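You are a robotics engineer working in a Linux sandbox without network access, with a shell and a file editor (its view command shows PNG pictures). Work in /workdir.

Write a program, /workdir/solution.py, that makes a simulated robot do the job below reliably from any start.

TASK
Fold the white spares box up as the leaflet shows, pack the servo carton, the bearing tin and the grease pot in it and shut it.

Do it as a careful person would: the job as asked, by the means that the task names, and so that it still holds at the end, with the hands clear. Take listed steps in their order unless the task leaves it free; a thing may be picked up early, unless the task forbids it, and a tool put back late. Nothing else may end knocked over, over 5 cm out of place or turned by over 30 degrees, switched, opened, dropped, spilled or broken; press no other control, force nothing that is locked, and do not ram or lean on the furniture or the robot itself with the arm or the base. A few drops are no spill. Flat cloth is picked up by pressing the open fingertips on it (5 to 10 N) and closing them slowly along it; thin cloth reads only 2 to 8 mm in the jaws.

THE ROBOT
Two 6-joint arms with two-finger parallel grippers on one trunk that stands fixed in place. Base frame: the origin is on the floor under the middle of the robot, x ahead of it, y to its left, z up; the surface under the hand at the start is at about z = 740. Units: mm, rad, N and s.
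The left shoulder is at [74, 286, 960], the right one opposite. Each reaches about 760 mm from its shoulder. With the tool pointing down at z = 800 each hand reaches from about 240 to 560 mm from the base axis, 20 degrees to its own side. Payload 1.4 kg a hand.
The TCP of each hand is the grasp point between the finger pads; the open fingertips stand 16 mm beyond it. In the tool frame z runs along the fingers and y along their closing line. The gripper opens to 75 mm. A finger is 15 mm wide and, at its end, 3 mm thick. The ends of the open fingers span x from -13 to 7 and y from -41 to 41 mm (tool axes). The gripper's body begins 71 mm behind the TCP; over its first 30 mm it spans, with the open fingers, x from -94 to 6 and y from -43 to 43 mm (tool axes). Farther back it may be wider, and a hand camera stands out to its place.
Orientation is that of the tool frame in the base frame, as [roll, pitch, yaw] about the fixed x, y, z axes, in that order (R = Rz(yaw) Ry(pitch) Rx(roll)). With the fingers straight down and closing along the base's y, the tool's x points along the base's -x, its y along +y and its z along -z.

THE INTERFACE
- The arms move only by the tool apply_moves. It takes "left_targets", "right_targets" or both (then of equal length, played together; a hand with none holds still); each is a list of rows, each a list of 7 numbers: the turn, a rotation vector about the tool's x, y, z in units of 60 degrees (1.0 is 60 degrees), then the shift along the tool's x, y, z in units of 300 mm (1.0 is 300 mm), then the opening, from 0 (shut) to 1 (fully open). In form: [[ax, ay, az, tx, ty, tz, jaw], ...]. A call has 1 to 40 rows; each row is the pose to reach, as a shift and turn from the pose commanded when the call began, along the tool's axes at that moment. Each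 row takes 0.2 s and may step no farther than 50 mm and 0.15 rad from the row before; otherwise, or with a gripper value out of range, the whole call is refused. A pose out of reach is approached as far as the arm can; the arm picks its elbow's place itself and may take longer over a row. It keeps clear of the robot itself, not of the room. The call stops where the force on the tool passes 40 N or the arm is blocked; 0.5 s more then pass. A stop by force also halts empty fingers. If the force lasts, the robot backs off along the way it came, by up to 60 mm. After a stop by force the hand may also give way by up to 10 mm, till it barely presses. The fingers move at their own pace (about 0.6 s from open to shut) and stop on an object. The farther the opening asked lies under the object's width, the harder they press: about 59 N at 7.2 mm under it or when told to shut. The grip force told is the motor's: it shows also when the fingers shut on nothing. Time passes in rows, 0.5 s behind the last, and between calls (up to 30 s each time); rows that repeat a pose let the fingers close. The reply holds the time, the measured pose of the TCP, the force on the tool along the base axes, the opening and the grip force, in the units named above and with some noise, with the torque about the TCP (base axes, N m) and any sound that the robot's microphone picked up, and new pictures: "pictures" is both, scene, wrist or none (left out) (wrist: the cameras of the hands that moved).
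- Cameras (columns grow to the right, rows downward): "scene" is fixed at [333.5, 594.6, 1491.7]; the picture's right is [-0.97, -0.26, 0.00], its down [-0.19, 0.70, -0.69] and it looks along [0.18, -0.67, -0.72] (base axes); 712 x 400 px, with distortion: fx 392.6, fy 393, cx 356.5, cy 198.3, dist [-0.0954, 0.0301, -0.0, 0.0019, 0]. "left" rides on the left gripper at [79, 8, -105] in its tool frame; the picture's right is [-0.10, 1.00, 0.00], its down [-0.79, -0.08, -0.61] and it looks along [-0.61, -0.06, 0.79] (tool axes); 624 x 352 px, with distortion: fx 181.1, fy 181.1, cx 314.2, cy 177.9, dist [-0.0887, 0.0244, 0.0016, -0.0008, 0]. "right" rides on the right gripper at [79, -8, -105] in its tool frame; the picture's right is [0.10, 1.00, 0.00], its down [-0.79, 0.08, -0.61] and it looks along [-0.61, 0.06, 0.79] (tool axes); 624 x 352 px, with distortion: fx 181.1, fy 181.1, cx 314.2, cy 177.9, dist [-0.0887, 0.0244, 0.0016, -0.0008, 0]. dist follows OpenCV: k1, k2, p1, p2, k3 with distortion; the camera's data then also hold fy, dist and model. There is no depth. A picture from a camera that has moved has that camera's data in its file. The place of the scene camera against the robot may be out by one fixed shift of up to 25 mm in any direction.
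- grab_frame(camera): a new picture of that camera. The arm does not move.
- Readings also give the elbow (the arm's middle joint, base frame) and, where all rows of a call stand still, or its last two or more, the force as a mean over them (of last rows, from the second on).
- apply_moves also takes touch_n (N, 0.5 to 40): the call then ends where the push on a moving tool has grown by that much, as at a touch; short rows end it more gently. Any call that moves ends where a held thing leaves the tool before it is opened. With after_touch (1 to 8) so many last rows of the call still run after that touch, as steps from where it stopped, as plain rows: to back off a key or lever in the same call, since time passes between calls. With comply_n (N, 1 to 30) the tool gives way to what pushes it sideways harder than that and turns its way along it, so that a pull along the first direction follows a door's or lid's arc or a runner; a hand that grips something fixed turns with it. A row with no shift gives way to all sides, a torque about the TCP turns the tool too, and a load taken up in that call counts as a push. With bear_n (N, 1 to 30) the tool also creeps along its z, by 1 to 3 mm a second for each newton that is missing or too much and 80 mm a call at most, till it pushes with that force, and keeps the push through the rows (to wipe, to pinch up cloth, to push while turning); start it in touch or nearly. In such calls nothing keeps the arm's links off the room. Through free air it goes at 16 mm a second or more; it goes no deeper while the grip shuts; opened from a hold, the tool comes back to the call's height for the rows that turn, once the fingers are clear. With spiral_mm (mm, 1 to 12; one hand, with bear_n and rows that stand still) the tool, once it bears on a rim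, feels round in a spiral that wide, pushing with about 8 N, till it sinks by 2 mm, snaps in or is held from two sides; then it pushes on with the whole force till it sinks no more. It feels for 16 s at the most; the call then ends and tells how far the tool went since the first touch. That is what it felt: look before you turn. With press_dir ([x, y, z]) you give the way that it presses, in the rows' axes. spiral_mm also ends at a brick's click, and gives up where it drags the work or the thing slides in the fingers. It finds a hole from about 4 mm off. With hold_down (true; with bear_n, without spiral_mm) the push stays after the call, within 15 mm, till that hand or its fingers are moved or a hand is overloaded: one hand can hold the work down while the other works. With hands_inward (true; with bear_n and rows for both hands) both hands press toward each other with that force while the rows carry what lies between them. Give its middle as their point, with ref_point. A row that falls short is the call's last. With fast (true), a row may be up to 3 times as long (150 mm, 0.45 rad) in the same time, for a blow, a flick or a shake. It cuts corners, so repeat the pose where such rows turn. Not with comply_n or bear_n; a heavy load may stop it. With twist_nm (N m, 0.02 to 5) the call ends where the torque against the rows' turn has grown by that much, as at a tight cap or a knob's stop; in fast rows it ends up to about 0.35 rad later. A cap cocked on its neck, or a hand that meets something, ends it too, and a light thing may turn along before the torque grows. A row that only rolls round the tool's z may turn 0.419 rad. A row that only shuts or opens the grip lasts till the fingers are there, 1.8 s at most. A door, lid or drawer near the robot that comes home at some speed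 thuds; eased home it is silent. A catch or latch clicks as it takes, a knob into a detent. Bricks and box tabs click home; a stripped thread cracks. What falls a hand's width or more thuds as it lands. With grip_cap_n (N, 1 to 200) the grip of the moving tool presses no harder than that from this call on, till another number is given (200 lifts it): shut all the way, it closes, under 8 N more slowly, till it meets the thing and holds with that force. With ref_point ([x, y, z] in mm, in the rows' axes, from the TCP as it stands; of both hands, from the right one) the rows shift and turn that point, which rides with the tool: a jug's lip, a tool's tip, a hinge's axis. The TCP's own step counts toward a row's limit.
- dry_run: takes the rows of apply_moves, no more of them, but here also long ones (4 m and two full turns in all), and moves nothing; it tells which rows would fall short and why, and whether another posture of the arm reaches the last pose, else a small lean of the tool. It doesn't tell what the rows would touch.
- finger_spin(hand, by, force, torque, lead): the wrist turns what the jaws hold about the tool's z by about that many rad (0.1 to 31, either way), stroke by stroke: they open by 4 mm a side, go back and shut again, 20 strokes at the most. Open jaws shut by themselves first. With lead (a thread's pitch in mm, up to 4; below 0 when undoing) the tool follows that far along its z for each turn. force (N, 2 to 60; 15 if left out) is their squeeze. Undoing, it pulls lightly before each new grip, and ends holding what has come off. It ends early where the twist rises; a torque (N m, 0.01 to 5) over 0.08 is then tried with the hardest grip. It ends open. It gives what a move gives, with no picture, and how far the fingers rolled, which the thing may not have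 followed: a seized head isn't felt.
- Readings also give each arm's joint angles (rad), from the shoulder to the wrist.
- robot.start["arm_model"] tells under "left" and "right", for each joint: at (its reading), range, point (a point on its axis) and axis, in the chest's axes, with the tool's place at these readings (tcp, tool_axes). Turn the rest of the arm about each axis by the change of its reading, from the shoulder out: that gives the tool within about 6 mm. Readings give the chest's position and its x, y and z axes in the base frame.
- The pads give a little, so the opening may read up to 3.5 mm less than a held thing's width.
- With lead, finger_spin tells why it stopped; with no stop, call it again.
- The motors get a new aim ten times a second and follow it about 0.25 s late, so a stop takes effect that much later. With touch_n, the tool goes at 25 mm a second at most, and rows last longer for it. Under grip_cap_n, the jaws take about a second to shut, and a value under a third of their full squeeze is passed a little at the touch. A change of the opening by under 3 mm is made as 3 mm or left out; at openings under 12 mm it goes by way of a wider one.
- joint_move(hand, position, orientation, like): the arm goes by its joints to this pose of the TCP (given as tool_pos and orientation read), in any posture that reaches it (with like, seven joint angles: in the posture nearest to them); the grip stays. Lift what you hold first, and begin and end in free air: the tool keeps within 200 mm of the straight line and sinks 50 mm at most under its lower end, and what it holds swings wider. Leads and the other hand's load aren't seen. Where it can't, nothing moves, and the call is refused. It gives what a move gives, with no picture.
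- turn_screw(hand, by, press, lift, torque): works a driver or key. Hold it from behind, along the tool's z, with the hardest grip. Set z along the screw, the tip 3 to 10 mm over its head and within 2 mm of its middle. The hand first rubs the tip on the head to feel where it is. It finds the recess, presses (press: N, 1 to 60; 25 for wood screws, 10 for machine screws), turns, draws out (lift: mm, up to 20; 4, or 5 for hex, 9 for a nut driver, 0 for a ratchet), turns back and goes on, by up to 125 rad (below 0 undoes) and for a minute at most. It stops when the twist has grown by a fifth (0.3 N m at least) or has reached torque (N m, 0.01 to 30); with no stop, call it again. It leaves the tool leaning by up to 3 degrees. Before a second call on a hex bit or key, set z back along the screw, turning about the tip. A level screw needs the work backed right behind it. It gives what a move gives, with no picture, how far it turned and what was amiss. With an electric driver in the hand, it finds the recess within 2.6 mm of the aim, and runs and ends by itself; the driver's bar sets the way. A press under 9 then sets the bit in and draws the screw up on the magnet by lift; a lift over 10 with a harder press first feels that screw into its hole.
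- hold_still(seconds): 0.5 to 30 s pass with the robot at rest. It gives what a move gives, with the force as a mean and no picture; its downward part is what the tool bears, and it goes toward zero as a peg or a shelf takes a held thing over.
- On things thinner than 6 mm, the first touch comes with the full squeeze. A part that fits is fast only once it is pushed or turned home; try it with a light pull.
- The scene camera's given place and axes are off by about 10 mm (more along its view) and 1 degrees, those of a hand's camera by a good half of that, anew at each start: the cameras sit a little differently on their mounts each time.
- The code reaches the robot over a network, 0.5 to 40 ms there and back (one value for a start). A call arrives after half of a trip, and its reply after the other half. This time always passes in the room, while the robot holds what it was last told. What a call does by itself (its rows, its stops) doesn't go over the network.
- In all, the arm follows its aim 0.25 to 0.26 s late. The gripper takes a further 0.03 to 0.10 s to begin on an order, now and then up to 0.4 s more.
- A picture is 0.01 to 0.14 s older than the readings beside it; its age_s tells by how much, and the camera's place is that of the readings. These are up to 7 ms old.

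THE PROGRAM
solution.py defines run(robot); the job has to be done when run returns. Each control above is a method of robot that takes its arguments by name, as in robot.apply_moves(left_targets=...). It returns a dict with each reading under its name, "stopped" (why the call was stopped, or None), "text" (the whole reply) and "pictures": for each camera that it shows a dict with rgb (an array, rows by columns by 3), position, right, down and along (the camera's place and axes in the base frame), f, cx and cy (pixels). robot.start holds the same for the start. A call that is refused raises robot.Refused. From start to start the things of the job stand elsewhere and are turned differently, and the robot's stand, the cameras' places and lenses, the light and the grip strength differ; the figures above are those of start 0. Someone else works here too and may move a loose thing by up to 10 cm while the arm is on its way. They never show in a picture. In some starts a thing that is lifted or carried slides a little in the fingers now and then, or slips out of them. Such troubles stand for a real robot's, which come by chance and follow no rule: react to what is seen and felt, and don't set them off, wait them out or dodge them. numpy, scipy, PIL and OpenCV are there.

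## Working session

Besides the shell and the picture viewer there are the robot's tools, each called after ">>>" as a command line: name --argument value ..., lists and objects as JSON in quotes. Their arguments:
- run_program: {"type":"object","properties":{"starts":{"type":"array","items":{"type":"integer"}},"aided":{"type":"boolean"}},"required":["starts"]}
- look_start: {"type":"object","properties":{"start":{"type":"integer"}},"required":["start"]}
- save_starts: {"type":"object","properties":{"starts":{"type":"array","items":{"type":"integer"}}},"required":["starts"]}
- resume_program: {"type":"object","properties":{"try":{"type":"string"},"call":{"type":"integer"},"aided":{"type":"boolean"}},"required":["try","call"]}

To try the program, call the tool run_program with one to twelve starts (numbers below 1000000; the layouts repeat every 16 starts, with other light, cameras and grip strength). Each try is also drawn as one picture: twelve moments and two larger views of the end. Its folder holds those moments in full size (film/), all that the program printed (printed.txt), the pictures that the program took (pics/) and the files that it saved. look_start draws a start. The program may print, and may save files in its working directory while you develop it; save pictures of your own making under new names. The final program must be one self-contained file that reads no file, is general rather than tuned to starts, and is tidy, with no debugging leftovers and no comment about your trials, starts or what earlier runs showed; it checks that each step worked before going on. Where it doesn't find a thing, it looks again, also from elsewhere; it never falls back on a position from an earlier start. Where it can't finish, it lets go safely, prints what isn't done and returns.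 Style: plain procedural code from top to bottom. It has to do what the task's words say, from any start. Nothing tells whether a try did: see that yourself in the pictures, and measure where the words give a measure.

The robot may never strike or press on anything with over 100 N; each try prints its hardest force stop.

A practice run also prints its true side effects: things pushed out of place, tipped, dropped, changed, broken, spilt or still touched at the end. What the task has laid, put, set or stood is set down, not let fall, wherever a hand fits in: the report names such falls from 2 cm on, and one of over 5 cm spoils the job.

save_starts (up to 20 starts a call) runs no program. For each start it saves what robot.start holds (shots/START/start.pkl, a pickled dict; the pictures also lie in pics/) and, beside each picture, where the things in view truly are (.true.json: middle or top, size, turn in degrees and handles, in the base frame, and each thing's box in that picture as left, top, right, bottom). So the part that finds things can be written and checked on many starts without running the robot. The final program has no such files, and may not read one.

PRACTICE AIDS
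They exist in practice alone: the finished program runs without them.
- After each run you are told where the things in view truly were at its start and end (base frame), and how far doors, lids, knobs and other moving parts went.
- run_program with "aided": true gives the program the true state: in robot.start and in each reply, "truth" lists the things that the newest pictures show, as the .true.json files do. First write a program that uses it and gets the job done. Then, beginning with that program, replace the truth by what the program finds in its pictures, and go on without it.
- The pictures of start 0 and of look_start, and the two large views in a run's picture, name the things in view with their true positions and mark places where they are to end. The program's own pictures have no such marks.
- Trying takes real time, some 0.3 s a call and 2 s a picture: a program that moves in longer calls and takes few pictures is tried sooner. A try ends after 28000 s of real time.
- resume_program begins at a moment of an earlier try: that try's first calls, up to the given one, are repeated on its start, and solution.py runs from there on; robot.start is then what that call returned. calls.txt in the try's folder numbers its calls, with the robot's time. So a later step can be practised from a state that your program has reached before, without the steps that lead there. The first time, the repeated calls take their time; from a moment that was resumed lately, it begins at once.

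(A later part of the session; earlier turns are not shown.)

```bash
cd /workdir; cat src/b_vision.py
```

```text
# ------------------------------------------------------------------ cameras

def camera_pose(shot, x):
    """Place and axes (columns: right, down, along) of a picture's camera, with its errors applied."""
    camera = shot["camera"]
    if camera == "scene":
        place = shot["position"] + x[SCENE:SCENE + 3]
        axes = rot(x[SCENE + 3:SCENE + 6]) @ np.array([shot["right"], shot["down"], shot["along"]]).T
        return place, axes
    k, j = ARM[camera] + 12, SHAKE[camera]
    tip, tool = forward(camera, true_joints(camera, shot["joints"][camera], x))[:2]
    tip, tool = tip + x[j:j + 3], rot(x[j + 3:j + 6]) @ tool
    place, axes = S["mount"][camera]
    return tip + tool @ (place + x[k:k + 3]), tool @ rot(x[k + 3:k + 6]) @ axes


def project(shot, pose, points):
    local = (points - pose[0]) @ pose[1]
    depth = np.maximum(local[..., 2], 1.0)
    u, v = local[..., 0] / depth, local[..., 1] / depth
    k1, k2, p1, p2, k3 = shot.get("dist", np.zeros(5))
    r = np.minimum(u * u + v * v, 9.0)
    gain = 1 + r * (k1 + r * (k2 + r * k3))
    return np.stack([shot["f"] * (u * gain + 2 * p1 * u * v + p2 * (r + 2 * u * u)) + shot["cx"],
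                     shot.get("fy", shot["f"]) * (v * gain + p1 * (r + 2 * v * v) + 2 * p2 * u * v) + shot["cy"]], -1)


def in_front(pose, points):
    return unit(points - pose[0]) @ pose[1][:, 2] > 0.42


def sample(image, pixels, border=cv2.BORDER_REPLICATE):
    pixels = pixels.astype(np.float32)
    return cv2.remap(image, pixels[..., 0], pixels[..., 1], cv2.INTER_LINEAR, borderMode=border)


def corners(xs, ys, zs):
    return np.array([(x, y, z) for x in xs for y in ys for z in zs], float)


def arm_parts(hand, q, jaw):
    """Convex pieces of an arm, each as its corners."""
    tip, tool, _, joints = forward(hand, true_joints(hand, q))
    parts = [corners((-94, 8), (-52, 52), (-78, -120)), corners((-76, -12), (-32, 32), (-120, -215)),
             corners((-20, 105), (-22, 22), (-125, -165))]
    for side in (-1, 1):
        parts.append(np.vstack([corners((back, 7), side * (jaw / 2 + vec(0, thick)), (-height,))
                                for height, back, thick in ((0, -5, 2), (10, -13, 3), (75, -94, 24), (87, -94, 24))]))
    cube = corners(*[(-42, 42)] * 3)
    links = [np.vstack([joints[i] + cube, joints[i + 1] + cube]) for i in (1, 2, 3)]
    return [tip + part @ tool.T for part in parts] + links


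def robot_mask(shot):
    """Nonzero where a picture shows the arms."""
    mask, pose = np.zeros(shot["rgb"].shape[:2], np.uint8), camera_pose(shot, S["x"])
    for hand in HANDS:
        for part in arm_parts(hand, shot["joints"][hand], shot["jaws"][hand]):
            cloud = np.vstack([(f * part[:, None] + (1 - f) * part).reshape(-1, 3) for f in (0.25, 0.5)])
            cloud = cloud[in_front(pose, cloud) & (np.linalg.norm(cloud - pose[0], axis=1) > 62)]
            if len(cloud) > 2:
                cv2.fillConvexPoly(mask, cv2.convexHull(project(shot, pose, cloud).astype(np.int32)), 1)
    return cv2.dilate(mask, np.ones((7, 7)))


def develop(shot):
    shot["smooth"] = cv2.GaussianBlur(shot["rgb"].astype(np.float32), (0, 0), 0.7)
    shot["level"] = np.log(shot["smooth"] @ vec(0, 0.35, 0.65).astype(np.float32) + 15)
    shot["robot"] = robot_mask(shot)
    return shot


def snap(camera):
    reply = S["robot"].grab_frame(camera=camera)
    readings = reply if "left_tool_pos" in reply else S["reply"]
    shot = dict(reply["pictures"][camera], camera=camera, joints={hand: read_joints(hand, readings) for hand in HANDS},
                jaws={hand: readings[hand + "_opening"] for hand in HANDS})
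    if camera != "scene" and camera not in S["mount"]:
        tip, tool = read_pose(camera, readings)
        axes = Rotation.from_matrix(np.array([shot["right"], shot["down"], shot["along"]]).T).as_matrix()
        S["mount"][camera] = (tool.T @ (shot["position"] - tip), tool.T @ axes)
    note("snap", reply, shot)  #D
    return develop(shot)


# ------------------------------------------------- following the card's edges

def edge_points(spacing=5.0):
    """Points along every panel's edges: panel, place, way along the edge, and the crease it lies on (or -1)."""
    found = []
    for index, (name, (parent, _, _, outline)) in enumerate(PANELS.items()):
        joined = {other: other for other in PANELS if PANELS[other][0] == name} | ({parent: name} if parent else {})
        for a, b in zip(outline, np.roll(outline, -1, 0)):
            length = np.linalg.norm(b - a)
            count = int((length - 4) / spacing)
            for i in range(count):
                place = a + (b - a) * (2 + (i + 0.5) / count * (length - 4)) / length
                on = [crease for other, crease in joined.items()
                      if cv2.pointPolygonTest(PANELS[other][3].astype(np.float32), tuple(place), True) > -0.5]
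                if not on or on[0] in CREASES:
                    found.append((index, vec(*place, 0), vec(*(b - a) / length, 0), CREASES.index(on[0]) if on else -1))
    return [np.array(column) for column in zip(*found)]


def panel_borders():
    """Per panel, lines (a, b, c) with a x + b y + c > 0 inside it."""
    borders = np.tile(vec(0, 0, 1), (len(PANELS), 6, 1))
    for lines, (_, _, _, outline) in zip(borders, PANELS.values()):
        inward = unit(np.roll(outline, -1, 0) - outline)[:, ::-1] * vec(-1, 1)
        lines[:len(outline)] = np.c_[inward, -(inward * outline).sum(1)]
    return borders


def lineage(name):
    """The creases that carry a panel."""
    return [] if name == "floor" else [name] * (name in CREASES) + lineage(PANELS[name][0])


EDGE_PANEL, EDGE_PLACE, EDGE_WAY, EDGE_CREASE = edge_points()
BORDERS = panel_borders()
CARRIES = np.array([[crease in lineage(name) for name in PANELS] for crease in CREASES])


def card_gap(origins, axes, eye, points):
    """Along each ray from the eye through a point: how far beyond the point the first card lies."""
    start, rays = np.einsum("pi,pij->pj", eye - origins, axes)[:, None], (points - eye) @ axes
    share = -start[..., 2] / np.where(np.abs(rays[..., 2]) < 1e-9, 1e-9, rays[..., 2])
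    hits = start + share[..., None] * rays + UP
    inside = (hits @ BORDERS.transpose(0, 2, 1) > -0.5).all(2) & (share > 0)
    return (np.where(inside, share, 9).min(0) - 1) * np.linalg.norm(points - eye, axis=1)


def outline(shot, x, panels=True, pose=None):
    """The card's edges as a camera should see them (of all panels, or of those that are marked)."""
    frames, pose = panel_frames(x), pose or camera_pose(shot, x)
    origins, axes = (np.array(column) for column in zip(*frames.values()))
    cut = EDGE_CREASE < 0
    chosen = np.flatnonzero((cut | (np.abs(x[FOLD + EDGE_CREASE]) > 0.6)) & (np.ones(len(PANELS), bool) & panels)[EDGE_PANEL])
    panel, cut, turn = EDGE_PANEL[chosen], cut[chosen], axes[EDGE_PANEL[chosen]]
    height = np.einsum("ni,ni->n", pose[0] - origins[panel], turn[..., 2])
    points = origins[panel] + np.einsum("nij,nj->ni", turn, EDGE_PLACE[chosen] + np.outer(np.sign(height), UP * CARD / 2))
    ways = np.einsum("nij,nj->ni", turn, EDGE_WAY[chosen])
    outs = np.cross(ways, turn[..., 2])
    pixels = project(shot, pose, points)
    slope = np.stack([project(shot, pose, points + 0.1 * d) - pixels for d in np.eye(3)], -1) / 0.1
    along = np.einsum("nij,nj->ni", slope, ways)
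    normals = unit(along[:, ::-1] * vec(1, -1))
    normals *= np.where(np.einsum("ni,nij,nj->n", normals, slope, outs) < 0, -1, 1)[:, None]
    gains = np.einsum("ni,nij->nj", normals, slope)
    rows, columns = shot["level"].shape
    keep = in_front(pose, points) & (pixels > 3).all(1) & (pixels < vec(columns - 4, rows - 4)).all(1)
    keep &= sample(shot["robot"], pixels[None])[0] == 0
    keep &= card_gap(origins, axes, pose[0], points) > -3
    rim = np.einsum("ni,ni->n", unit(pose[0] - points), outs) > 0.25
    flat = (turn[:, 2, 2] > 0.7) & (height > 0) & (card_gap(origins, axes, pose[0], points + 4 * outs) > 500)
    view = {"panels": panel, "points": points, "pixels": pixels, "normals": normals, "gains": gains,
            "falls": cut & (rim | flat), "weights": np.minimum(1.0, np.linalg.norm(along, axis=1) * 1.25) * np.where(cut, 1, 0.3)}
    return {key: value[keep] for key, value in view.items()} | {"frames": frames, "pose": pose}


def edge_jacobian(shot, x, view):
    """How far each edge point moves across its edge (px) for a change of each state."""
    points, gains, camera = view["points"], view["gains"], shot["camera"]
    jac = np.zeros((len(points), STATES))

    def turning(pivot):
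        return np.cross(points - pivot, gains)

    jac[:, BOX:BOX + 3], jac[:, BOX + 3:BOX + 6] = gains, turning(box_frame(x)[0])
    for i, name in enumerate(CREASES):
        parent, point, way, _ = PANELS[name]
        origin, axes = view["frames"][parent]
        hinge = axes @ vec(way[1], -way[0], 0)
        jac[:, FOLD + i] = turning(origin + axes @ vec(*point, 0)) @ hinge * CARRIES[i, view["panels"]]
    eye = view["pose"][0]
    if camera == "scene":
        jac[:, SCENE:SCENE + 3], jac[:, SCENE + 3:SCENE + 6] = -gains, -turning(eye)
    else:
        k, j, q = ARM[camera], SHAKE[camera], shot["joints"][camera]
        tip, tool, axes, pivots = forward(camera, true_joints(camera, q, x))
        jac[:, k:k + 6] = -np.stack([turning(pivot) @ axis for axis, pivot in zip(axes, pivots)], 1)
        jac[:, k + 6:k + 12] = jac[:, k:k + 6] * sag_levers(camera, q)
        jac[:, k + 12:k + 15], jac[:, k + 15:k + 18] = -gains @ tool, -turning(eye) @ tool
        jac[:, j:j + 3], jac[:, j + 3:j + 6] = -gains, -turning(tip)
    return jac


def edge_peaks(shot, view, reach):
    """Per edge point, at half-pixel steps across it: the fall in brightness, and how sure an edge lies there."""
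    if not len(view["points"]):
        return np.zeros((2, 0, 4 * reach + 1))
    normals = view["normals"][:, None]
    line = view["pixels"][:, None] + np.arange(-reach - 1, reach + 1.1, 0.5)[:, None] * normals
    levels = np.array([sample(shot["level"], line + aside * normals[..., ::-1] * vec(1, -1)) for aside in (-2, 0, 2)])
    falls = levels[..., :-4] - levels[..., 4:]
    fall = falls.mean(0)
    fall = np.where(view["falls"][:, None], fall, np.abs(fall))
    peaks = (fall >= np.roll(fall, 1, 1)) & (fall > np.roll(fall, -1, 1))
    return fall, peaks * np.clip((fall - falls.std(0) - 0.03) / 0.12, 0, 1)


def evidence(shot, view, reach, blur):
    """Per edge point and offset: positive near a lone edge, negative where there is none."""
    margin = int(4 * blur)
    peaks = edge_peaks(shot, view, reach + margin)[1]
    near = np.minimum(gaussian_filter1d(peaks, 2 * blur, 1) * 5 * blur, 1)
    around = np.minimum(gaussian_filter1d(near, 6 * blur, 1), 1)
    return ((near - 0.6 * around - 0.12) * view["weights"][:, None])[:, 2 * margin:-2 * margin]


def search(shots, x, cov, panels):
    """Sample the loose states for the place at which most edges of these panels match."""
    free = PLACE + [FOLD + i for i in range(len(CREASES)) if cov[FOLD + i, FOLD + i] > 0.03 ** 2 and panels[CARRIES[i]].any()]
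    spread = np.minimum(np.sqrt(np.diag(cov))[free], [20, 20] + [0.14] * (len(free) - 2))
    x, chance, centre, width = x.copy(), np.random.default_rng(1), x[free], 1.3 * spread
    for blur in (3.5, 2.5, 1.8, 1.2):
        views = [outline(shot, x, panels) for shot in shots]
        table = np.vstack([evidence(shot, view, 40, blur) for shot, view in zip(shots, views)]).astype(np.float32)
        jac = np.vstack([edge_jacobian(shot, x, view)[:, free] for shot, view in zip(shots, views)]).astype(np.float32)
        tries = chance.normal(size=(2500, len(free))) * width
        for _ in range(2):
            steps = np.clip(80.5 + 2 * tries.astype(np.float32) @ jac.T, 0, 160).astype(np.int32)
            scores = table[np.arange(len(table)), steps].sum(1) - (((x[free] + tries - centre) / spread) ** 2).sum(1)
            elite = tries[np.argsort(-scores)[:40]]
            width = 0.5 * elite.std(0) + 0.04 * spread
            tries = np.vstack([elite, np.repeat(elite, 20, 0) + chance.normal(size=(800, len(free))) * width])
        x[free] += elite[0]
        width = np.maximum(2 * width, 0.25 * spread)
    return x


def scan(shots, x, name, spread):
    """Swing one panel through its likely angles and keep the one at which its edges match best."""
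    i = CREASES.index(name)
    poses, masked = [camera_pose(shot, x) for shot in shots], []
    for shot, pose in zip(shots, poses):
        taken, others = np.zeros_like(shot["robot"]), outline(shot, x, ~CARRIES[i], pose)
        for pixel in others["pixels"][edge_peaks(shot, others, 2)[1].max(1, initial=0) > 0.4]:
            cv2.circle(taken, np.round(pixel).astype(int), 2, 1, -1)
        masked.append(dict(shot, robot=shot["robot"] | taken))
    centre, x, scores = S["x"][FOLD + i], x.copy(), []
    angles = np.arange(max(centre - 3 * spread, 0), min(centre + 3 * spread, 2.3), 0.035)
    for x[FOLD + i] in angles:
        scores.append(sum(evidence(shot, outline(shot, x, CARRIES[i], pose), 0, 1.3).sum() for shot, pose in zip(masked, poses)))
    scores = np.array(scores) - 0.5 * ((angles - centre) / spread) ** 2
    x[FOLD + i] = angles[np.argmax(scores)]
    return x


def refine(shots, x, prior, cov, limits):
    """The filter's update, begun at a state near the truth: (state, covariance, matched points, points)."""
    known = np.linalg.inv(cov)
    for limit in limits:
        views = [outline(shot, x) for shot in shots]
        jac = np.vstack([edge_jacobian(shot, x, view) for shot, view in zip(shots, views)])
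        fall, peaks = (np.vstack(part) for part in zip(*[edge_peaks(shot, view, limit + 1) for shot, view in zip(shots, views)]))
        reach = np.clip(2 + 2.5 * np.sqrt(np.einsum("ni,ij,nj->n", jac, cov, jac)), 2.5, limit)
        offsets, rows = np.arange(-limit - 1, limit + 1.1, 0.5), np.arange(len(jac))
        score = peaks * (1 + np.clip(fall, 0, 1)) * (1 - 0.4 * (offsets / reach[:, None]) ** 2) * (np.abs(offsets) <= reach[:, None])
        best = np.argmax(score[:, 1:-1], 1) + 1
        before, peak, after = (fall[rows, best + i] for i in (-1, 0, 1))
        offsets = offsets[best] + np.clip(0.25 * (before - after) / np.minimum(before - 2 * peak + after, -1e-6), -0.25, 0.25)
        sure = peaks[rows, best] * (score[rows, best] > 0.2) * np.concatenate([view["weights"] for view in views])
        change = np.zeros(STATES)
        for _ in range(5):
            weights = sure / (1 + ((offsets - jac @ change) / (0.35 * reach)) ** 2) ** 2 / (0.5 + 0.1 * reach) ** 2
            after = np.linalg.inv(known + jac.T @ (weights[:, None] * jac))
            change = after @ (jac.T @ (weights * offsets) + known @ (prior - x))
        x = x + change
    good = (sure > 0) & (np.abs(offsets - jac @ change) < 1.0)
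    return x, (after + after.T) / 2, int(good.sum()), len(good)


def belief():
    """The filter's estimate, with new errors for the next pictures."""
    x, cov, first = S["x"].copy(), S["cov"].copy(), SHAKE["left"]
    x[first:], cov[first:], cov[:, first:] = 0, 0, 0
    cov[first:, first:] = np.diag(np.square([0.8, 0.8, 0.8, 0.004, 0.004, 0.004] * 2))
    return x, cov


def fit(shots, place=None):
    """Find the box and its loose folds in pictures: (state, covariance, matched points, points)."""
    prior, cov = belief()
    x, spreads = prior.copy(), np.sqrt(np.diag(cov))[FOLD:FOLD + len(CREASES)]
    if place is not None:
        x[PLACE] = place
    loose = np.flatnonzero(spreads > np.radians(9))
    x = search(shots, x, cov, ~CARRIES[loose].any(0))
    for i in loose:
        x = scan(shots, x, CREASES[i], spreads[i])
        if CARRIES[i][CARRIES[loose[loose != i]].any(0)].any():
            x = search(shots, x, cov, CARRIES[i] | ~CARRIES[loose].any(0))
    prior[FOLD + loose] = x[FOLD + loose]
    return refine(shots, x, prior, cov, (5, 4, 3, 3))


def loosen(index, spread, value=None):
    """Tell the filter that a state may have changed (and what it is likely to be now)."""
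    S["cov"][index, index] += spread ** 2
    if value is not None:
        S["x"][index] = value


def loosen_box(shift, degrees):
    for index, spread in zip(PLACE, (shift, shift, np.radians(degrees))):
        loosen(index, spread)


def expect(name, degrees, spread):
    loosen(FOLD + CREASES.index(name), np.radians(spread), np.radians(degrees))


# ------------------------------------------------- finding things on the table

def top_view(shot, xs, ys):
    """The picture as seen from above, black where the arms hide the table; rows run along x, columns along y."""
    grid = np.stack([*np.meshgrid(xs, ys, indexing="ij"), np.full((len(xs), len(ys)), TABLE + CARD)], -1)
    pose = camera_pose(shot, S["x"])
    pixels = np.where(in_front(pose, grid)[..., None], project(shot, pose, grid), -9)
    return sample(shot["smooth"] * (shot["robot"] == 0)[..., None], pixels, cv2.BORDER_CONSTANT)


def whiteness(shot):
    """Per cell of the table: 1 for white card, -1 for the brown top, 0 for what is dark or hidden."""
    view = top_view(shot, TABLE_XS, TABLE_YS)
    warm, bright = (view[..., 0] - view[..., 2]) / (view[..., 0] + view[..., 2] + 1), view[..., 0] > 55
    middle = bright & (np.abs(TABLE_XS - 450) < 200)[:, None] & (np.abs(TABLE_YS - 50) < 400)
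    if middle.sum() < 500:
        raise Trouble("the table is not in view")
    split = np.percentile(warm[middle], (4, 85)).mean()
    return (np.clip((split - warm) / 0.05, -1, 1) * bright).astype(np.float32)


def footprint(place, eye=None):
    """The cells round the box's middle that it covers, seen from above or from an eye."""
    x, shape = S["x"].copy(), np.zeros((181, 181), np.uint8)
    x[PLACE] = place
    for name, (origin, axes) in panel_frames(x).items():
        points = origin + PANELS[name][3] @ axes[:, :2].T
        if eye is not None:
            points = eye + (points - eye) * (eye[2] - TABLE - CARD) / np.maximum(eye[2] - points[:, 2:], 40)
        cv2.fillPoly(shape, [np.round(((points[:, :2] - place[:2])[:, ::-1] / CELL + 90) * 16).astype(np.int32)], 1, shift=4)
    return cv2.morphologyEx(shape, cv2.MORPH_CLOSE, np.ones((3, 3)))


def find_box(shot, turns):
    """Search the whole table for the box, turned by one of these angles (degrees): its likeliest place."""
    card, eye, best = whiteness(shot), camera_pose(shot, S["x"])[0], (-1.0, None)
    for turn in turns:
        place = S["x"][PLACE] + vec(0, 0, np.radians(turn))
        shape = footprint(place, eye)
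        rim = shape - cv2.erode(shape, np.ones((11, 11)))
        ring = cv2.dilate(shape, np.ones((11, 11))) - shape
        pattern = (0.3 * shape / shape.sum() + 0.25 * rim / rim.sum() - 0.45 * ring / ring.sum()).astype(np.float32)
        _, score, _, (j, i) = cv2.minMaxLoc(cv2.matchTemplate(card, pattern, cv2.TM_CCORR))
        if score > best[0]:
            best = (score, vec(TABLE_XS[i + 90], TABLE_YS[j + 90], place[2]))
    return best[1]


def free_depth(shot):
    """How far from the robot the leaflet's foot stands: the nearest large white thing beyond the box."""
    card = (whiteness(shot) > 0.3).astype(np.uint8)
    i, j = np.searchsorted(TABLE_XS, S["x"][BOX]), np.searchsorted(TABLE_YS, S["x"][BOX + 1])
    card[i - 90:i + 91, j - 90:j + 91] &= 1 - cv2.dilate(footprint(S["x"][PLACE]), np.ones((7, 7)))
    card[(TABLE_XS < S["x"][BOX] + 100)[:, None] | (np.abs(TABLE_YS - 100) > 250)] = 0
    stats = cv2.connectedComponentsWithStats(card)[2][1:]
    return TABLE_XS[stats[stats[:, cv2.CC_STAT_AREA] > 400, cv2.CC_STAT_TOP].min(initial=len(TABLE_XS) - 1)]


def learn_white(shot):
    """Take a camera's colour cast from the flat blank."""
    origin, axes = box_frame()
    points = origin + corners(range(-70, 71, 20), range(-160, 250, 20), (CARD,)) @ axes.T
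    pixels = project(shot, camera_pose(shot, S["x"]), points)[None]
    colours = sample(shot["smooth"], pixels)[sample(1 - shot["robot"], pixels, cv2.BORDER_CONSTANT) > 0]
    S["white"][shot["camera"]] = np.median(colours, 0) / 200


def part_colour(shot, name):
    """Where a picture has the colour of a part."""
    red, green, blue = np.moveaxis(np.log(shot["smooth"] / S["white"][shot["camera"]] + 12), -1, 0)
    if name == "bearing tin":
        return (red - green > 0.55) & (red - green > 2 * (green - blue))
    if name == "grease pot":
        return (green - blue > 0.6) & (green - blue > 2.5 * (red - green))
    return (blue - red > 0.17) & (blue - green > 0.04)


def part_corners(name, place):
    length, width, low, high = PARTS[name]
    if length > width:
        shape = corners((-length / 2, length / 2), (-width / 2, width / 2), (low, high))
    else:
        shape = np.array([(*way2(angle) * width / 2, z) for angle in range(0, 360, 15) for z in (low, high)])
    return shape @ rot(UP * place[2]).T + vec(*place[:2], TABLE)


def find_part(shot, name):
    """Fit a part's outline to the patches of its colour: (x, y, yaw) and the misfit in mm, or None."""
    pose, best = camera_pose(shot, S["x"]), None
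    colour = (part_colour(shot, name) & (shot["robot"] == 0)).astype(np.uint8)
    _, labels, stats, middles = cv2.connectedComponentsWithStats(cv2.morphologyEx(colour, cv2.MORPH_CLOSE, np.ones((9, 9))))
    ways = np.array([way2(angle) for angle in range(0, 360, 12)])
    grid = corners(np.arange(150, 720, 8), np.arange(-480, 480, 8), (TABLE + 15,))
    grid = grid[in_front(pose, grid)]
    spots, hidden = project(shot, pose, grid), cv2.dilate(np.pad(shot["robot"][1:-1, 1:-1], 1, constant_values=1), np.ones((5, 5)))
    for label in 1 + np.argsort(-stats[1:, cv2.CC_STAT_AREA])[:4]:
        pixels = np.argwhere((labels == label) & (colour > 0))[:, ::-1]
        near = np.linalg.norm(spots - middles[label], axis=1)
        if len(pixels) < 30 or near.min() > 10:
            continue
        tips = pixels[np.argmax(pixels @ ways.T, 0)]
        clear, guess = hidden[tips[:, 1], tips[:, 0]] == 0, grid[np.argmin(near)]
        if clear.sum() < 18:
            continue
        scale = np.linalg.norm(guess - pose[0]) / shot["f"]

        def misfit(place):
            return ((project(shot, pose, part_corners(name, place)) @ ways.T).max(0) - (tips * ways).sum(1) - 0.5)[clear] * scale

        for yaw in np.arange(4 if PARTS[name][0] > PARTS[name][1] else 1) * np.pi / 4:
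            found = least_squares(misfit, vec(*guess[:2], yaw), loss="soft_l1", x_scale=(1, 1, 0.03), max_nfev=25)
            error = np.abs(found.fun).mean()
            if error < 5.5 and (best is None or error < best[1]):
                best = (found.x, error)
    return best


def find_fingertips(shot):
    """Pixels of the two open fingertips in a hand camera's picture, or None."""
    place, axes = S["mount"][shot["camera"]]
    red, tips = shot["smooth"][..., 0], []
    for side in (-1, 1):
        u, v = np.round(project(shot, (place, axes), vec(4.5, side * 38.5, 0))).astype(int)
        patch = cv2.resize(red[v - 22:v + 38, u - 24:u + 24], None, fx=4, fy=4, interpolation=cv2.INTER_LINEAR)
        dark, light = np.percentile(patch[-40:], 12), np.percentile(patch[:80], 30)
        if light < 1.6 * dark:
            return None
        _, labels, stats, _ = cv2.connectedComponentsWithStats((patch < (dark + light) / 2).astype(np.uint8))
        if len(stats) < 2:
            return None
        rows, columns = np.nonzero(labels == 1 + np.argmax(stats[1:, cv2.CC_STAT_AREA]))
        end = columns[rows < rows.min() + 8]
        if rows.min() < 8 or np.ptp(end) > 36:
            return None
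        tips.append(((end.mean() + 0.5) / 4 - 0.5 + u - 24, rows.min() / 4 - 0.5 + v - 22))
    return np.array(tips)


def fit_mount(shot, tips):
    """Correct a hand camera's mount so that the open fingertips are where it sees them."""
    hand = shot["camera"]
    k, (place, axes) = ARM[hand] + 12, S["mount"][hand]
    ends = np.array([vec(4.5, side * (shot["jaws"][hand] / 2 + 1.2), 0) for side in (-1, 1)])

    def seen(x):
        return project(shot, (place + x[k:k + 3], rot(x[k + 3:k + 6]) @ axes), ends).ravel()

    prior, x, cov = S["x"], S["x"].copy(), S["cov"]
    for _ in range(3):
        jac = np.zeros((4, STATES))
        for i in range(k, k + 6):
            jac[:, i] = (seen(x + 1e-4 * np.eye(STATES)[i]) - seen(x)) / 1e-4
        gain = cov @ jac.T @ np.linalg.inv(jac @ cov @ jac.T + np.diag([0.3, 0.6, 0.3, 0.6]) ** 2)
        x = prior + gain @ (tips.ravel() - seen(x) + jac @ (x - prior))
    S["x"], S["cov"] = x, cov - gain @ jac @ cov
```

```bash
cd /workdir; cat src/c_poses.py src/e_fold.py
```

```text
# ---------------------------------------------------------- poses about the box
# These are given in the box frame with x away from the robot while the box lies flat.  Where
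# the lid points to the right, everything is mirrored and the hands change roles.

def plan_frame(place=None):
    x, y, yaw = S["x"][PLACE] if place is None else place
    return vec(x, y, TABLE), rot(UP * yaw) @ np.diag([S["mirror"], 1, 1])


def placed(tip, tool, jaw, force=(0, 0, 0), frame=None):
    origin, axes = frame or plan_frame()
    return origin + axes @ tip, axes @ tool * vec(1, S["mirror"], 1), jaw, axes @ vec(*force)


def at(x, y, z, heading, lean=(0, 0), jaw=0.0, force=(0, 0, 0), pad=0, frame=None):
    """A hand's pose; with pad (1 or -1) the place is that of one finger."""
    tool = tool_axes(heading, lean)
    return placed(vec(x, y, z) - tool[:, 1] * pad * jaw / 2, tool, jaw, force, frame)


def fingers(hand, pad=0):
    """Where a hand's fingertips are in the box frame; with pad, one of them."""
    (tip, tool), (origin, axes) = hand_pose(hand), plan_frame()
    return (tip + tool[:, 1] * pad * S["mirror"] * opening(hand) / 2 - origin) @ axes


def opening(hand):
    return S["reply"][hand + "_opening"]


def panel(name, side):
    """The name of the far (1) or near (-1) one of a pair of panels."""
    return name + ("+" if side * S["mirror"] > 0 else "-")


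def table_place(x, y, degrees):
    """A place for the box, mirrored if need be."""
    return vec(x, y * S["mirror"], np.radians(90 + (degrees - 90) * S["mirror"]))


def way_to(goal, start=None):
    change = goal - (S["x"][PLACE] if start is None else start)
    return vec(*change[:2], wrap(change[2]))


def lies_at(goal, shift, degrees):
    change = way_to(goal)
    return np.hypot(*change[:2]) < shift and abs(change[2]) < np.radians(degrees)


def bearing(hand, point):
    """The direction (degrees) and distance of a point from an arm's foot."""
    out = point[:2] - S["model"][hand]["points"][0, :2]
    return np.degrees(np.arctan2(out[1], out[0])), np.linalg.norm(out)


def over(hand, x, y, z, turn=0.0, lean=(0, 0), jaw=JAW):
    """A pose over a point of the table that comes easily to the arm."""
    return vec(x, y, TABLE + z), tool_axes(bearing(hand, vec(x, y))[0] + turn, lean), jaw, np.zeros(3)


def raised(pose, height, jaw=None):
    """The pose at another height over the table, with no force."""
    return vec(*pose[0][:2], TABLE + height), pose[1], pose[2] if jaw is None else jaw, np.zeros(3)


def park(*hands):
    travel({hand: [over(hand, 330, 340 * SIDE[hand], 170)] for hand in hands})


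def standing_by(hand):
    """A pose close by, but out of the other hand's way."""
    tip, *rest = viewpoint(hand)
    return (tip + vec(0, 80 * SIDE[hand], 0), *rest)


def come_over(hand, pose):
    """Bring a hand to a pose while the other makes room."""
    travel({other: [pose if other == hand else standing_by(other)] for other in HANDS})


def lift_off(*hands, height=85):
    """Stop pushing and go straight up."""
    move({hand: [(*aimed_pose(hand)[:3], np.zeros(3)), raised(aimed_pose(hand), height)] for hand in hands})


def let_go(hand, height=85):
    move({hand: [(*aimed_pose(hand)[:2], 30, np.zeros(3))]}, rest=2, grip_cap_n=200)
    lift_off(hand, height=height)


def withdraw():
    """Whatever the hands were doing: slacken, open them a little and take them up."""
    for hand in sorted(HANDS, key=lambda hand: -hand_pose(hand)[0][2]):
        tip, tool = hand_pose(hand)
        loose = (tip, tool, min(opening(hand) + 14, JAW), np.zeros(3))
        for aside in (0, 50, 100):
            try:
                move({hand: [(*hand_pose(hand), *loose[2:])]}, rest=2, grip_cap_n=200)
                move({hand: [raised((tip + vec(0, aside * SIDE[hand], 0), *loose[1:]), max(tip[2] - TABLE + 45, 125))]})
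                break
            except (Trouble, S["robot"].Refused):
                resync(hand)


def attempt(aim, step, *arguments):
    """Run a step; if it goes wrong, take the hands away.  Tells whether it ran through."""
    try:
        step(*arguments)
        return True
    except (Trouble, S["robot"].Refused) as trouble:
        print("While trying to %s: %s" % (aim, trouble))
        mishap(trouble)  #D
        withdraw()
        loosen_box(15, 5)
        return False


def hold(hand, x, y, heading, lean):
    """Press a flat panel to the table with closed fingers."""
    pose = at(x, y, CARD + 1, heading, lean, 0, (0, 0, -16))
    come_over(hand, raised(pose, 85))
    move({hand: [raised(pose, -3), pose]})


def steer(hand, poses, within=4.0, tries=3):
    """Follow poses against a load, adding the force that each miss shows to be lacking."""
    extra = np.zeros(3)
    for tip, tool, jaw, force in poses:
        for _ in range(tries):
            move({hand: [(tip, tool, jaw, force + extra)]}, step=8, rest=1)
            miss = tip - hand_pose(hand)[0]
            now, _, axes, points = forward(hand, S["aim"][hand])
            levers = np.cross(axes, now - points)
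            tsay("  miss %s F%s j%.0f" % (ints(miss @ plan_frame()[1]), ints((force + extra) @ plan_frame()[1]), opening(hand)))  #D
            extra = extra + 0.8 * np.linalg.solve(levers.T @ (levers / STIFFNESS[:, None]), miss)
            extra *= min(1.0, 5 / (np.linalg.norm(extra) + 1e-9))
            if np.linalg.norm(miss) < within:
                break


# ------------------------------------------------------- looking and checking

def viewpoint(hand, higher=0):
    """The pose from which a hand looks at the box in the present stage of the job."""
    lid_hand, front_hand = {
        "body": ((10, 150, 120, 0, (0, -12)), (10, -150, 125, 0, (0, 12))),
        "lid": ((20, 230, 120, 0, (0, -12)), (10, -110, 125, 0, (0, 12))),
        "open": ((-40, 330, 200, 0, (0, -15)), (20, -110, 135, 0, (0, 12))),
        "turned": ((-170, -10, 170, 75, (12, 0)), (170, -30, 170, 90, (-12, 0)))}[S["stage"]]
    pose = at(*(lid_hand if hand == S["hands"][0] else front_hand), JAW)
    return raised(pose, pose[0][2] - TABLE + higher)


def matched(found):
    return found[2] > max(100, 0.42 * found[3])


def observe():
    """Take both hands back and find how the box lies and is folded; look from farther off if it is not there."""
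    loosen_box(3, 1.5)
    for higher in (0, 90, 40):
        if not attempt("look at the box", travel, {hand: [viewpoint(hand, higher)] for hand in HANDS}):
            continue
        shots = [snap(camera) for camera in HANDS + ("scene",) * (higher > 0)]
        found = fit(shots)
        if not matched(found):
            loosen_box(60, 20)
            found = max([fit(shots, find_box(shot, range(-45, 46, 5))) for shot in shots], key=lambda found: found[2])
        found = judge(found)  #D
        if matched(found):
            S["x"], S["cov"] = found[:2]
            return
        for name in CREASES:
            expect(name, fold(name), 10 * (fold(name) > 10 or "ear" not in name))
    raise Trouble("the box was not found again")


def persist(aim, done, step, *arguments, tries=5):
    """Repeat a step until the pictures show that its aim is reached."""
    S["tag"] = aim  #D
    for _ in range(tries):
        if done():
            return checkpoint(aim)  #D
            return
        attempt(aim, step, *arguments)
        observe()
    if not done():
        raise Trouble("could not " + aim)
    checkpoint(aim)  #D


# -------------------------------------------------------------- folding the body

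def nip(hand, crease, way, length, heading, lean):
    """Raise a flat panel a little: one finger presses behind its crease, the other grips its cut edge and tips it up."""
    way, axes = vec(*way, 0), plan_frame()[1]
    spin = np.cross(axes @ way, UP)

    def pose(inner, tilt, width, jaw, z=CARD, down=0.0, lift=0.0):
        c, s = way2(tilt)
        tip, tool, _, _ = at(*(vec(*crease, z + s * width / 2) + way * (inner + c * width / 2)), heading, lean)
        return tip, rot(spin * np.radians(tilt)) @ tool, jaw, np.r_[-UP * down, spin * c * width / 2 * (down + 2 * lift)]

    inner = length + 8 - JAW
    come_over(hand, raised(pose(inner, -2, JAW, JAW), 75))
    move({hand: [pose(inner, -2, JAW, JAW, 12), pose(inner, -2, JAW, JAW), pose(inner, -2.3, JAW, JAW, CARD, 16, -6)]})
    move({hand: [pose(inner, -2.3, JAW - 8, 0, CARD, 16, -6)]}, rest=4, grip_cap_n=6)
    move({hand: [pose(inner, -2.3, JAW - 8, 0, CARD, 25, -6)]})
    move({hand: [pose(inner, -2.3, JAW - 8, 0, CARD, 25, -6)]}, rest=1, grip_cap_n=15)
    width = opening(hand)
    inner = min((fingers(hand, pad) - vec(*crease, 0)) @ way for pad in (-1, 1))
    tsay("  shut w%.1f in%.1f F%s" % (width, inner, ints(S["reply"][hand + "_force"] @ axes)))  #D
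    if width > length:
        edges = [length * way2(degrees) + vec(width - length, -CARD) for degrees in (15, 30, 44)]
        move({hand: [pose(inner, np.degrees(np.arctan2(up, out)), np.hypot(up, out), 0, CARD, 25, 5) for out, up in edges]}, step=6)
        tsay("  up w%.1f" % opening(hand))  #D
    move({hand: [(*aimed_pose(hand)[:2], JAW, np.zeros(3))]}, grip_cap_n=200)
    lift_off(hand, height=75)


def bend_over(hand, other, name, crease, way, length, heading, lean, moment, end, seconds=0):
    """Get under a panel's raised edge and bend it to an angle from which it springs back to about upright."""
    way, lever, angle = vec(*way, 0), length - 15, fold(name)
    edge, below = length * way2(angle) - vec(0, 3)

    def pose(out, z, inward=0.0, up=0.0):
        return at(*(vec(*crease, z) + way * out), heading, lean, 0, UP * up - way * inward)

    def finger():
        place = fingers(hand) - vec(*crease, 0)
        return place @ way, place[2]

    def spot(degrees):
        c, s = way2(degrees)
        if degrees < 90:
            return off + length * c, max(length * s - np.interp(degrees, (72, 90), (below, 15)), 3)
        return off + lever * c, lever * s + 1.5 - 1.5 * c

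    def push(degrees, effort):
        c, s = way2(degrees)
        reach, along = np.interp(degrees, (75, 95), (length, lever)), np.interp(degrees, (35, 70), (2.5, 0.7))
        return effort / reach * vec(s, c) + along * vec(c, -s)

    def go(goal):
        tip, tool, jaw, force = aimed_pose(other)
        move({hand: [goal], other: [(tip, tool, jaw, force[:3] * UP - goal[3] * vec(0.5, 0.5, 0))]}, step=8, rest=1)

    expect(name, 0.6 * (end - 12), 35)
    travel({hand: [pose(max(edge, 0) + 16, 75)]})
    move({hand: [pose(max(edge, 0) + 16, 3), pose(edge, 3, 2.5)]}, step=10, rest=1)
    off = np.clip(finger()[0] - edge, -3, 7)
    tsay("  touch %s off %.1f" % (ints(finger()), off))  #D
    effort, aim, lift = 0.45 * moment, angle, 0.0
    for _ in range(20):
        aim = min(max(angle + 18, aim), end)
        go(pose(*spot(aim), *push((angle + aim) / 2, effort) + vec(0, lift)))
        out, z = finger() - vec(off, 0)
        angle = np.degrees(max(np.arccos(np.clip(out / length, -1, 1)) * (out > 0), np.arctan2(z - 1.5, out) % (2 * np.pi)))
        tsay("  aim %.0f m%.0f l%.1f got %.0f %s" % (aim, effort, lift, angle, ints([out, z])))  #D
        if angle > end - 6 or np.hypot(out, z) > length + 4:
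            break
        if 30 < angle < 70:
            below = np.clip(length * way2(angle)[1] - z, 9, 16)
        effort = np.clip(effort + 1.6 * (aim - angle - 4), 0.3 * moment, 1.5 * moment)
        lift = np.clip(lift + 0.2 * (spot(aim)[1] - z), -3, 4) if angle < 60 else lift / 2
    if seconds:
        S["robot"].hold_still(seconds=seconds)
    go(pose(*spot(min(angle, end))))
    move({hand: [pose(*spot(a)) for a in (130, 90) if a < angle]
          + [pose(spot(min(angle, 60))[0] + 8, spot(min(angle, 90))[1]), pose(edge + 8 if angle < 90 else off + 28, 80)]}, step=10)
    travel({hand: [standing_by(hand)]})
    lift_off(other)


def fold_side(side):
    hand, other = S["hands"][::side]
    name, crease, way, heading = panel("side", side), (91.5 * side, 0), (side, 0), -90 * side
    if fold(name) < 13:
        expect(name, 17, 15)
        nip(hand, crease, way, 50.5, heading, (0, -10 if side > 0 else 15))
    else:
        hold(other, -55 * side, -15 * side, -70, (14 * side, 22 * side))
        bend_over(hand, other, name, crease, way, 50.5, heading, (-8 * side, -12 * side), 240, 152)
        for ear in ("front ear", "back ear"):
            expect(panel(ear, side), -5, 5)


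def fold_ear(hand, side, end):
    """Start an ear with a twist between the fingers, which spares its wall, and push it round."""
    name, wall = panel("back ear" if end > 0 else "front ear", side), panel("side", side)
    hinge, angle = 91.5 + 42 / np.tan(np.radians(fold(wall))), fold(name)
    first = -85 if side < 0 and end < 0 else -90 * end
    pad = side * np.sign(tool_axes(first)[0, 1])

    def pose(degrees, force=0.0, jaw=36, lever=47, z=33, pad=pad):
        c, s = way2(degrees)
        return at((hinge - lever * s) * side, (70.7 + lever * c) * end, z, first + side * end * min(1.25 * degrees, 65),
                  (0, -8 * end), jaw, (-force * side * c, -force * end * s, 0), pad)

    expect(name, 75, 35)
    expect(wall, fold(wall), 7)
    if angle < 40:
        travel({hand: [pose(angle, 0, 54, 38, 85, 0)]})
        move({hand: [pose(angle, 0, 54, 38, pad=0)]})
        move({hand: [pose(angle, 0, 9, 38, pad=0)] * 3 + [pose(a, 0, 9, 38, pad=0) for a in np.linspace(angle, 52, 4)]}, step=12, rest=1)
        tsay("  twisted")  #D
        move({hand: [pose(56, 1.2, 9, 40), pose(62, 1.2, 22, 43), pose(68, 1.2)]}, step=6)
    else:
        travel({hand: [pose(angle - 20, z=85)]})
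        move({hand: [pose(angle - 20), pose(68, 1.2)]}, step=15)
    angle, effort = 68, 1.2
    for _ in range(10):
        aim = min(angle + 24, 130)
        move({hand: [pose(aim, effort)]}, step=10, rest=1)
        x, y, _ = fingers(hand, pad)
        angle = np.degrees(np.arctan2(hinge - x * side, y * end - 70.7)) % 360
        tsay("    aim %.0f got %.0f effort %.1f" % (aim, angle, effort))  #D
        if angle > 125:
            break
        effort = np.clip(effort + 0.064 * (aim - angle), 0, 3)
    move({hand: [pose(120), pose(95), pose(65), pose(65, z=85)]})


def ear_angles(end):
    return [fold(panel("back ear" if end > 0 else "front ear", side)) for side in (-1, 1)]


def fold_ears(end):
    hand, other = S["hands"][::end]
    hold(other, -12, -45 * end, 0, (0, 28 * end))
    for side, angle in zip((-1, 1), ear_angles(end)):
        if angle < 62:
            fold_ear(hand, side, end)
    travel({hand: [standing_by(hand)]})
    lift_off(other)


def front_chain(front, top, inner, length):
    """Where (y, z) a point of the inner wall lies for these folds."""
    return vec(-74.1, 1.5) + vec(-1, 1) * (50.9 * way2(front) + 7 * way2(front + top) + length * way2(front + top + inner))


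def curl():
    return fold("top") + fold("inner")


def raise_front():
    """Lift the free edge of the front, get under it, and swing the front wall up against the ears."""
    other, hand = S["hands"]
    y, z = front_chain(fold("front"), fold("top"), fold("inner"), 48.5)
    if z < 13:
        expect("top", 15, 15)
        expect("inner", 5, 6)
        return nip(hand, (-6, -125), (0, -1), 55.5, 0, (0, 0))

    def lifted(degrees):
        (c, s), lean = way2(degrees), np.interp(degrees, (20, 65), (28, 14))
        y, z = vec(-74.1 - 104 * c, 104 * s) + 18 * way2(lean - 90) - 2 * way2(lean)
        return at(-6, y, max(z, 3), 0, (0, lean), 0, (0, 3.7, 2 * c))

    hold(other, -14, 25, 0, (0, -25))
    for name, degrees, spread in (("front", 51, 25), ("top", 34, 15), ("inner", 18, 7)):
        expect(name, degrees, spread)
    first = np.degrees(np.arctan2(z, -74.1 - y))
    travel({hand: [at(-6, y - 30, max(z + 20, 70), 0, (0, 28))]})
    move({hand: [at(-6, y - 22, max(z - 22, 3), 0, (0, 28)), at(-6, y + 2, max(z - 22, 3), 0, (0, 28), 0, (0, 1, 0))]}, step=12)
    steer(hand, [lifted(a) for a in (22, 35, 50, 65, 82, 97) if a > first], 7, 2)
    move({hand: [at(-6, y, z, 0, (0, 14)) for y, z in ((-80, 88), (-125, 85), (-135, 125))]}, step=15)
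    lift_off(other)
    for side in (-1, 1):
        for name in (panel("side", side), panel("front ear", side)):
            expect(name, fold(name), 6)


def rolled():
    return fold("front") > 78 and curl() > 160


def roll_front():
    """Bend the inner wall over the ears and down, and squeeze it to the front wall so that its tabs find their slots."""
    other, hand = S["hands"]
    wall, bend = fold("front"), curl()

    def pose(wall, bend, forward, down, lean, jaw=None, off=0):
        y, z = front_chain(wall, 0.55 * bend, 0.45 * bend, 38) - (1.5 + off) * way2(90 - wall - bend)
        jaw = min(JAW, (y + 77) / way2(lean)[0]) if jaw is None else jaw
        return at(-6, y, z, 0, (0, lean), jaw, (0, forward, -down), 1)

    def pinch(z, jaw, down):
        return at(-6, -76 + max(jaw, 6) / 2, z, 0, (0, 0), jaw, (0, 0, -down))

    hold(other, -14, 25, 0, (0, -25))
    first = pose(wall, bend, 0, 0, 25, 0, 15)
    for name, degrees, spread in (("front", 90, 6), ("top", 80, 6), ("inner", 99, 6)):
        expect(name, degrees, spread)
    S["rolling"] = True
    travel({hand: [raised(first, 130)]})
    move({hand: [first]})
    steer(hand, [pose(62, max(bend, 56), 0.7, 0.5, 22, 0), pose(76, max(bend, 64), 1, 1.5, 20, 40),
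                 pose(82, max(bend, 78), 0, 3.5, 20, 72)], 4, 2)
    steer(hand, [pose(80, max(bend, 90), -2.5, 5.5, 20, 75), pose(81, max(bend, 105), -2, 6, 20, 72)], 3.5)
    steer(hand, [pose(84, 122, -2, 6, 15, 56), pose(87, 137, -2, 4.5, 10, 42), pose(89, 150, -1, 2.5, 5)], 4, 1)
    for z, jaw, down in ((15, 21, 2), (10, 15, 1), (9, 9.5, 0), (9, 9.5, 20), (9, 13, 10), (9, 25, 0)):
        move({hand: [pinch(z, jaw, down)]}, step=6, rest=2)
        tsay("  %s j%.1f g%.0f" % (ints(fingers(hand)), opening(hand), S["reply"][hand + "_grip_force"]))  #D
    lift_off(hand, other, height=75)
    press_tabs()
    for side in (-1, 1):
        expect(panel("side", side), 89, 3)
        expect(panel("front ear", side), 90, 1)


def press_tabs():
    """Press on the rolled wall till its tabs click home."""
    hand = S["hands"][1]
    travel({hand: [at(-6, -71, 72, 0)]})
    for down in (5, 16, 25):
        move({hand: [at(-6, -71, 56, 0, (0, 0), 0, (0, 0, -down))]}, step=6, rest=2)
        tsay("  %s" % ints(fingers(hand)))  #D
    S["presses"] += 1
    lift_off(hand)


def pinch_front(x, down=0.0, lean=0):
    """Take the rolled front wall between the fingers."""
    hand = S["hands"][1]
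    travel({hand: [at(x, -70.6, 85, 0, (lean, 0), 45)]})
    move({hand: [at(x, -70.6, 22, 0, (lean, 0), 45)]})
    move({hand: [at(x, -70.6, 22, 0, (lean, 0), 5)]}, rest=4)
    if not 5.5 < opening(hand) < 16:
        raise Trouble("the fingers did not get the front wall")
    if down:
        move({hand: [at(x, -70.6, 21, 0, (lean, 0), 5, (0, 0, -down))]})


def press_ears():
    """Bend the back ears right round to their walls, so that they stay clear of the back crease."""
    hand, other = S["hands"]
    pinch_front(0, 10, 20)
    for side, angle in zip((-1, 1), ear_angles(1)):
        def pose(degrees, force=0.0, z=30):
            c, s = way2(degrees)
            return at((91.5 - 43 * s) * side, 70.7 + 43 * c, z, -90, (6 * side, -39), 0, (-force * side * c, -force * s, 0))

        if angle < 90:
            expect(panel("back ear", side), 95, 15)
            travel({hand: [pose(angle - 35, z=85)]})
            move({hand: [pose(angle - 35), pose(70, 0.3), pose(100, 1), pose(125, 1.6), pose(150, 2.2), pose(168, 3.5)]}, step=10, rest=20)
            tsay("  pressed %s" % ints(fingers(hand)))  #D
            move({hand: [pose(150), pose(120), pose(95), pose(70), pose(65, z=85)]}, step=15)
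    travel({hand: [standing_by(hand)]})
    let_go(other)


def slide_box(goal, x):
    """Slide and turn the box by its front wall."""
    hand, start, change = S["hands"][1], S["x"][PLACE], way_to(goal)
    pinch_front(x)
    loosen_box(12, 5)
    move({hand: [at(x, -70.6, 23, 0, (0, 0), 5, frame=plan_frame(start + f * change)) for f in np.linspace(0, 1, 5)]}, step=15, rest=1)
    S["x"][PLACE] = start + change
    let_go(hand)
```

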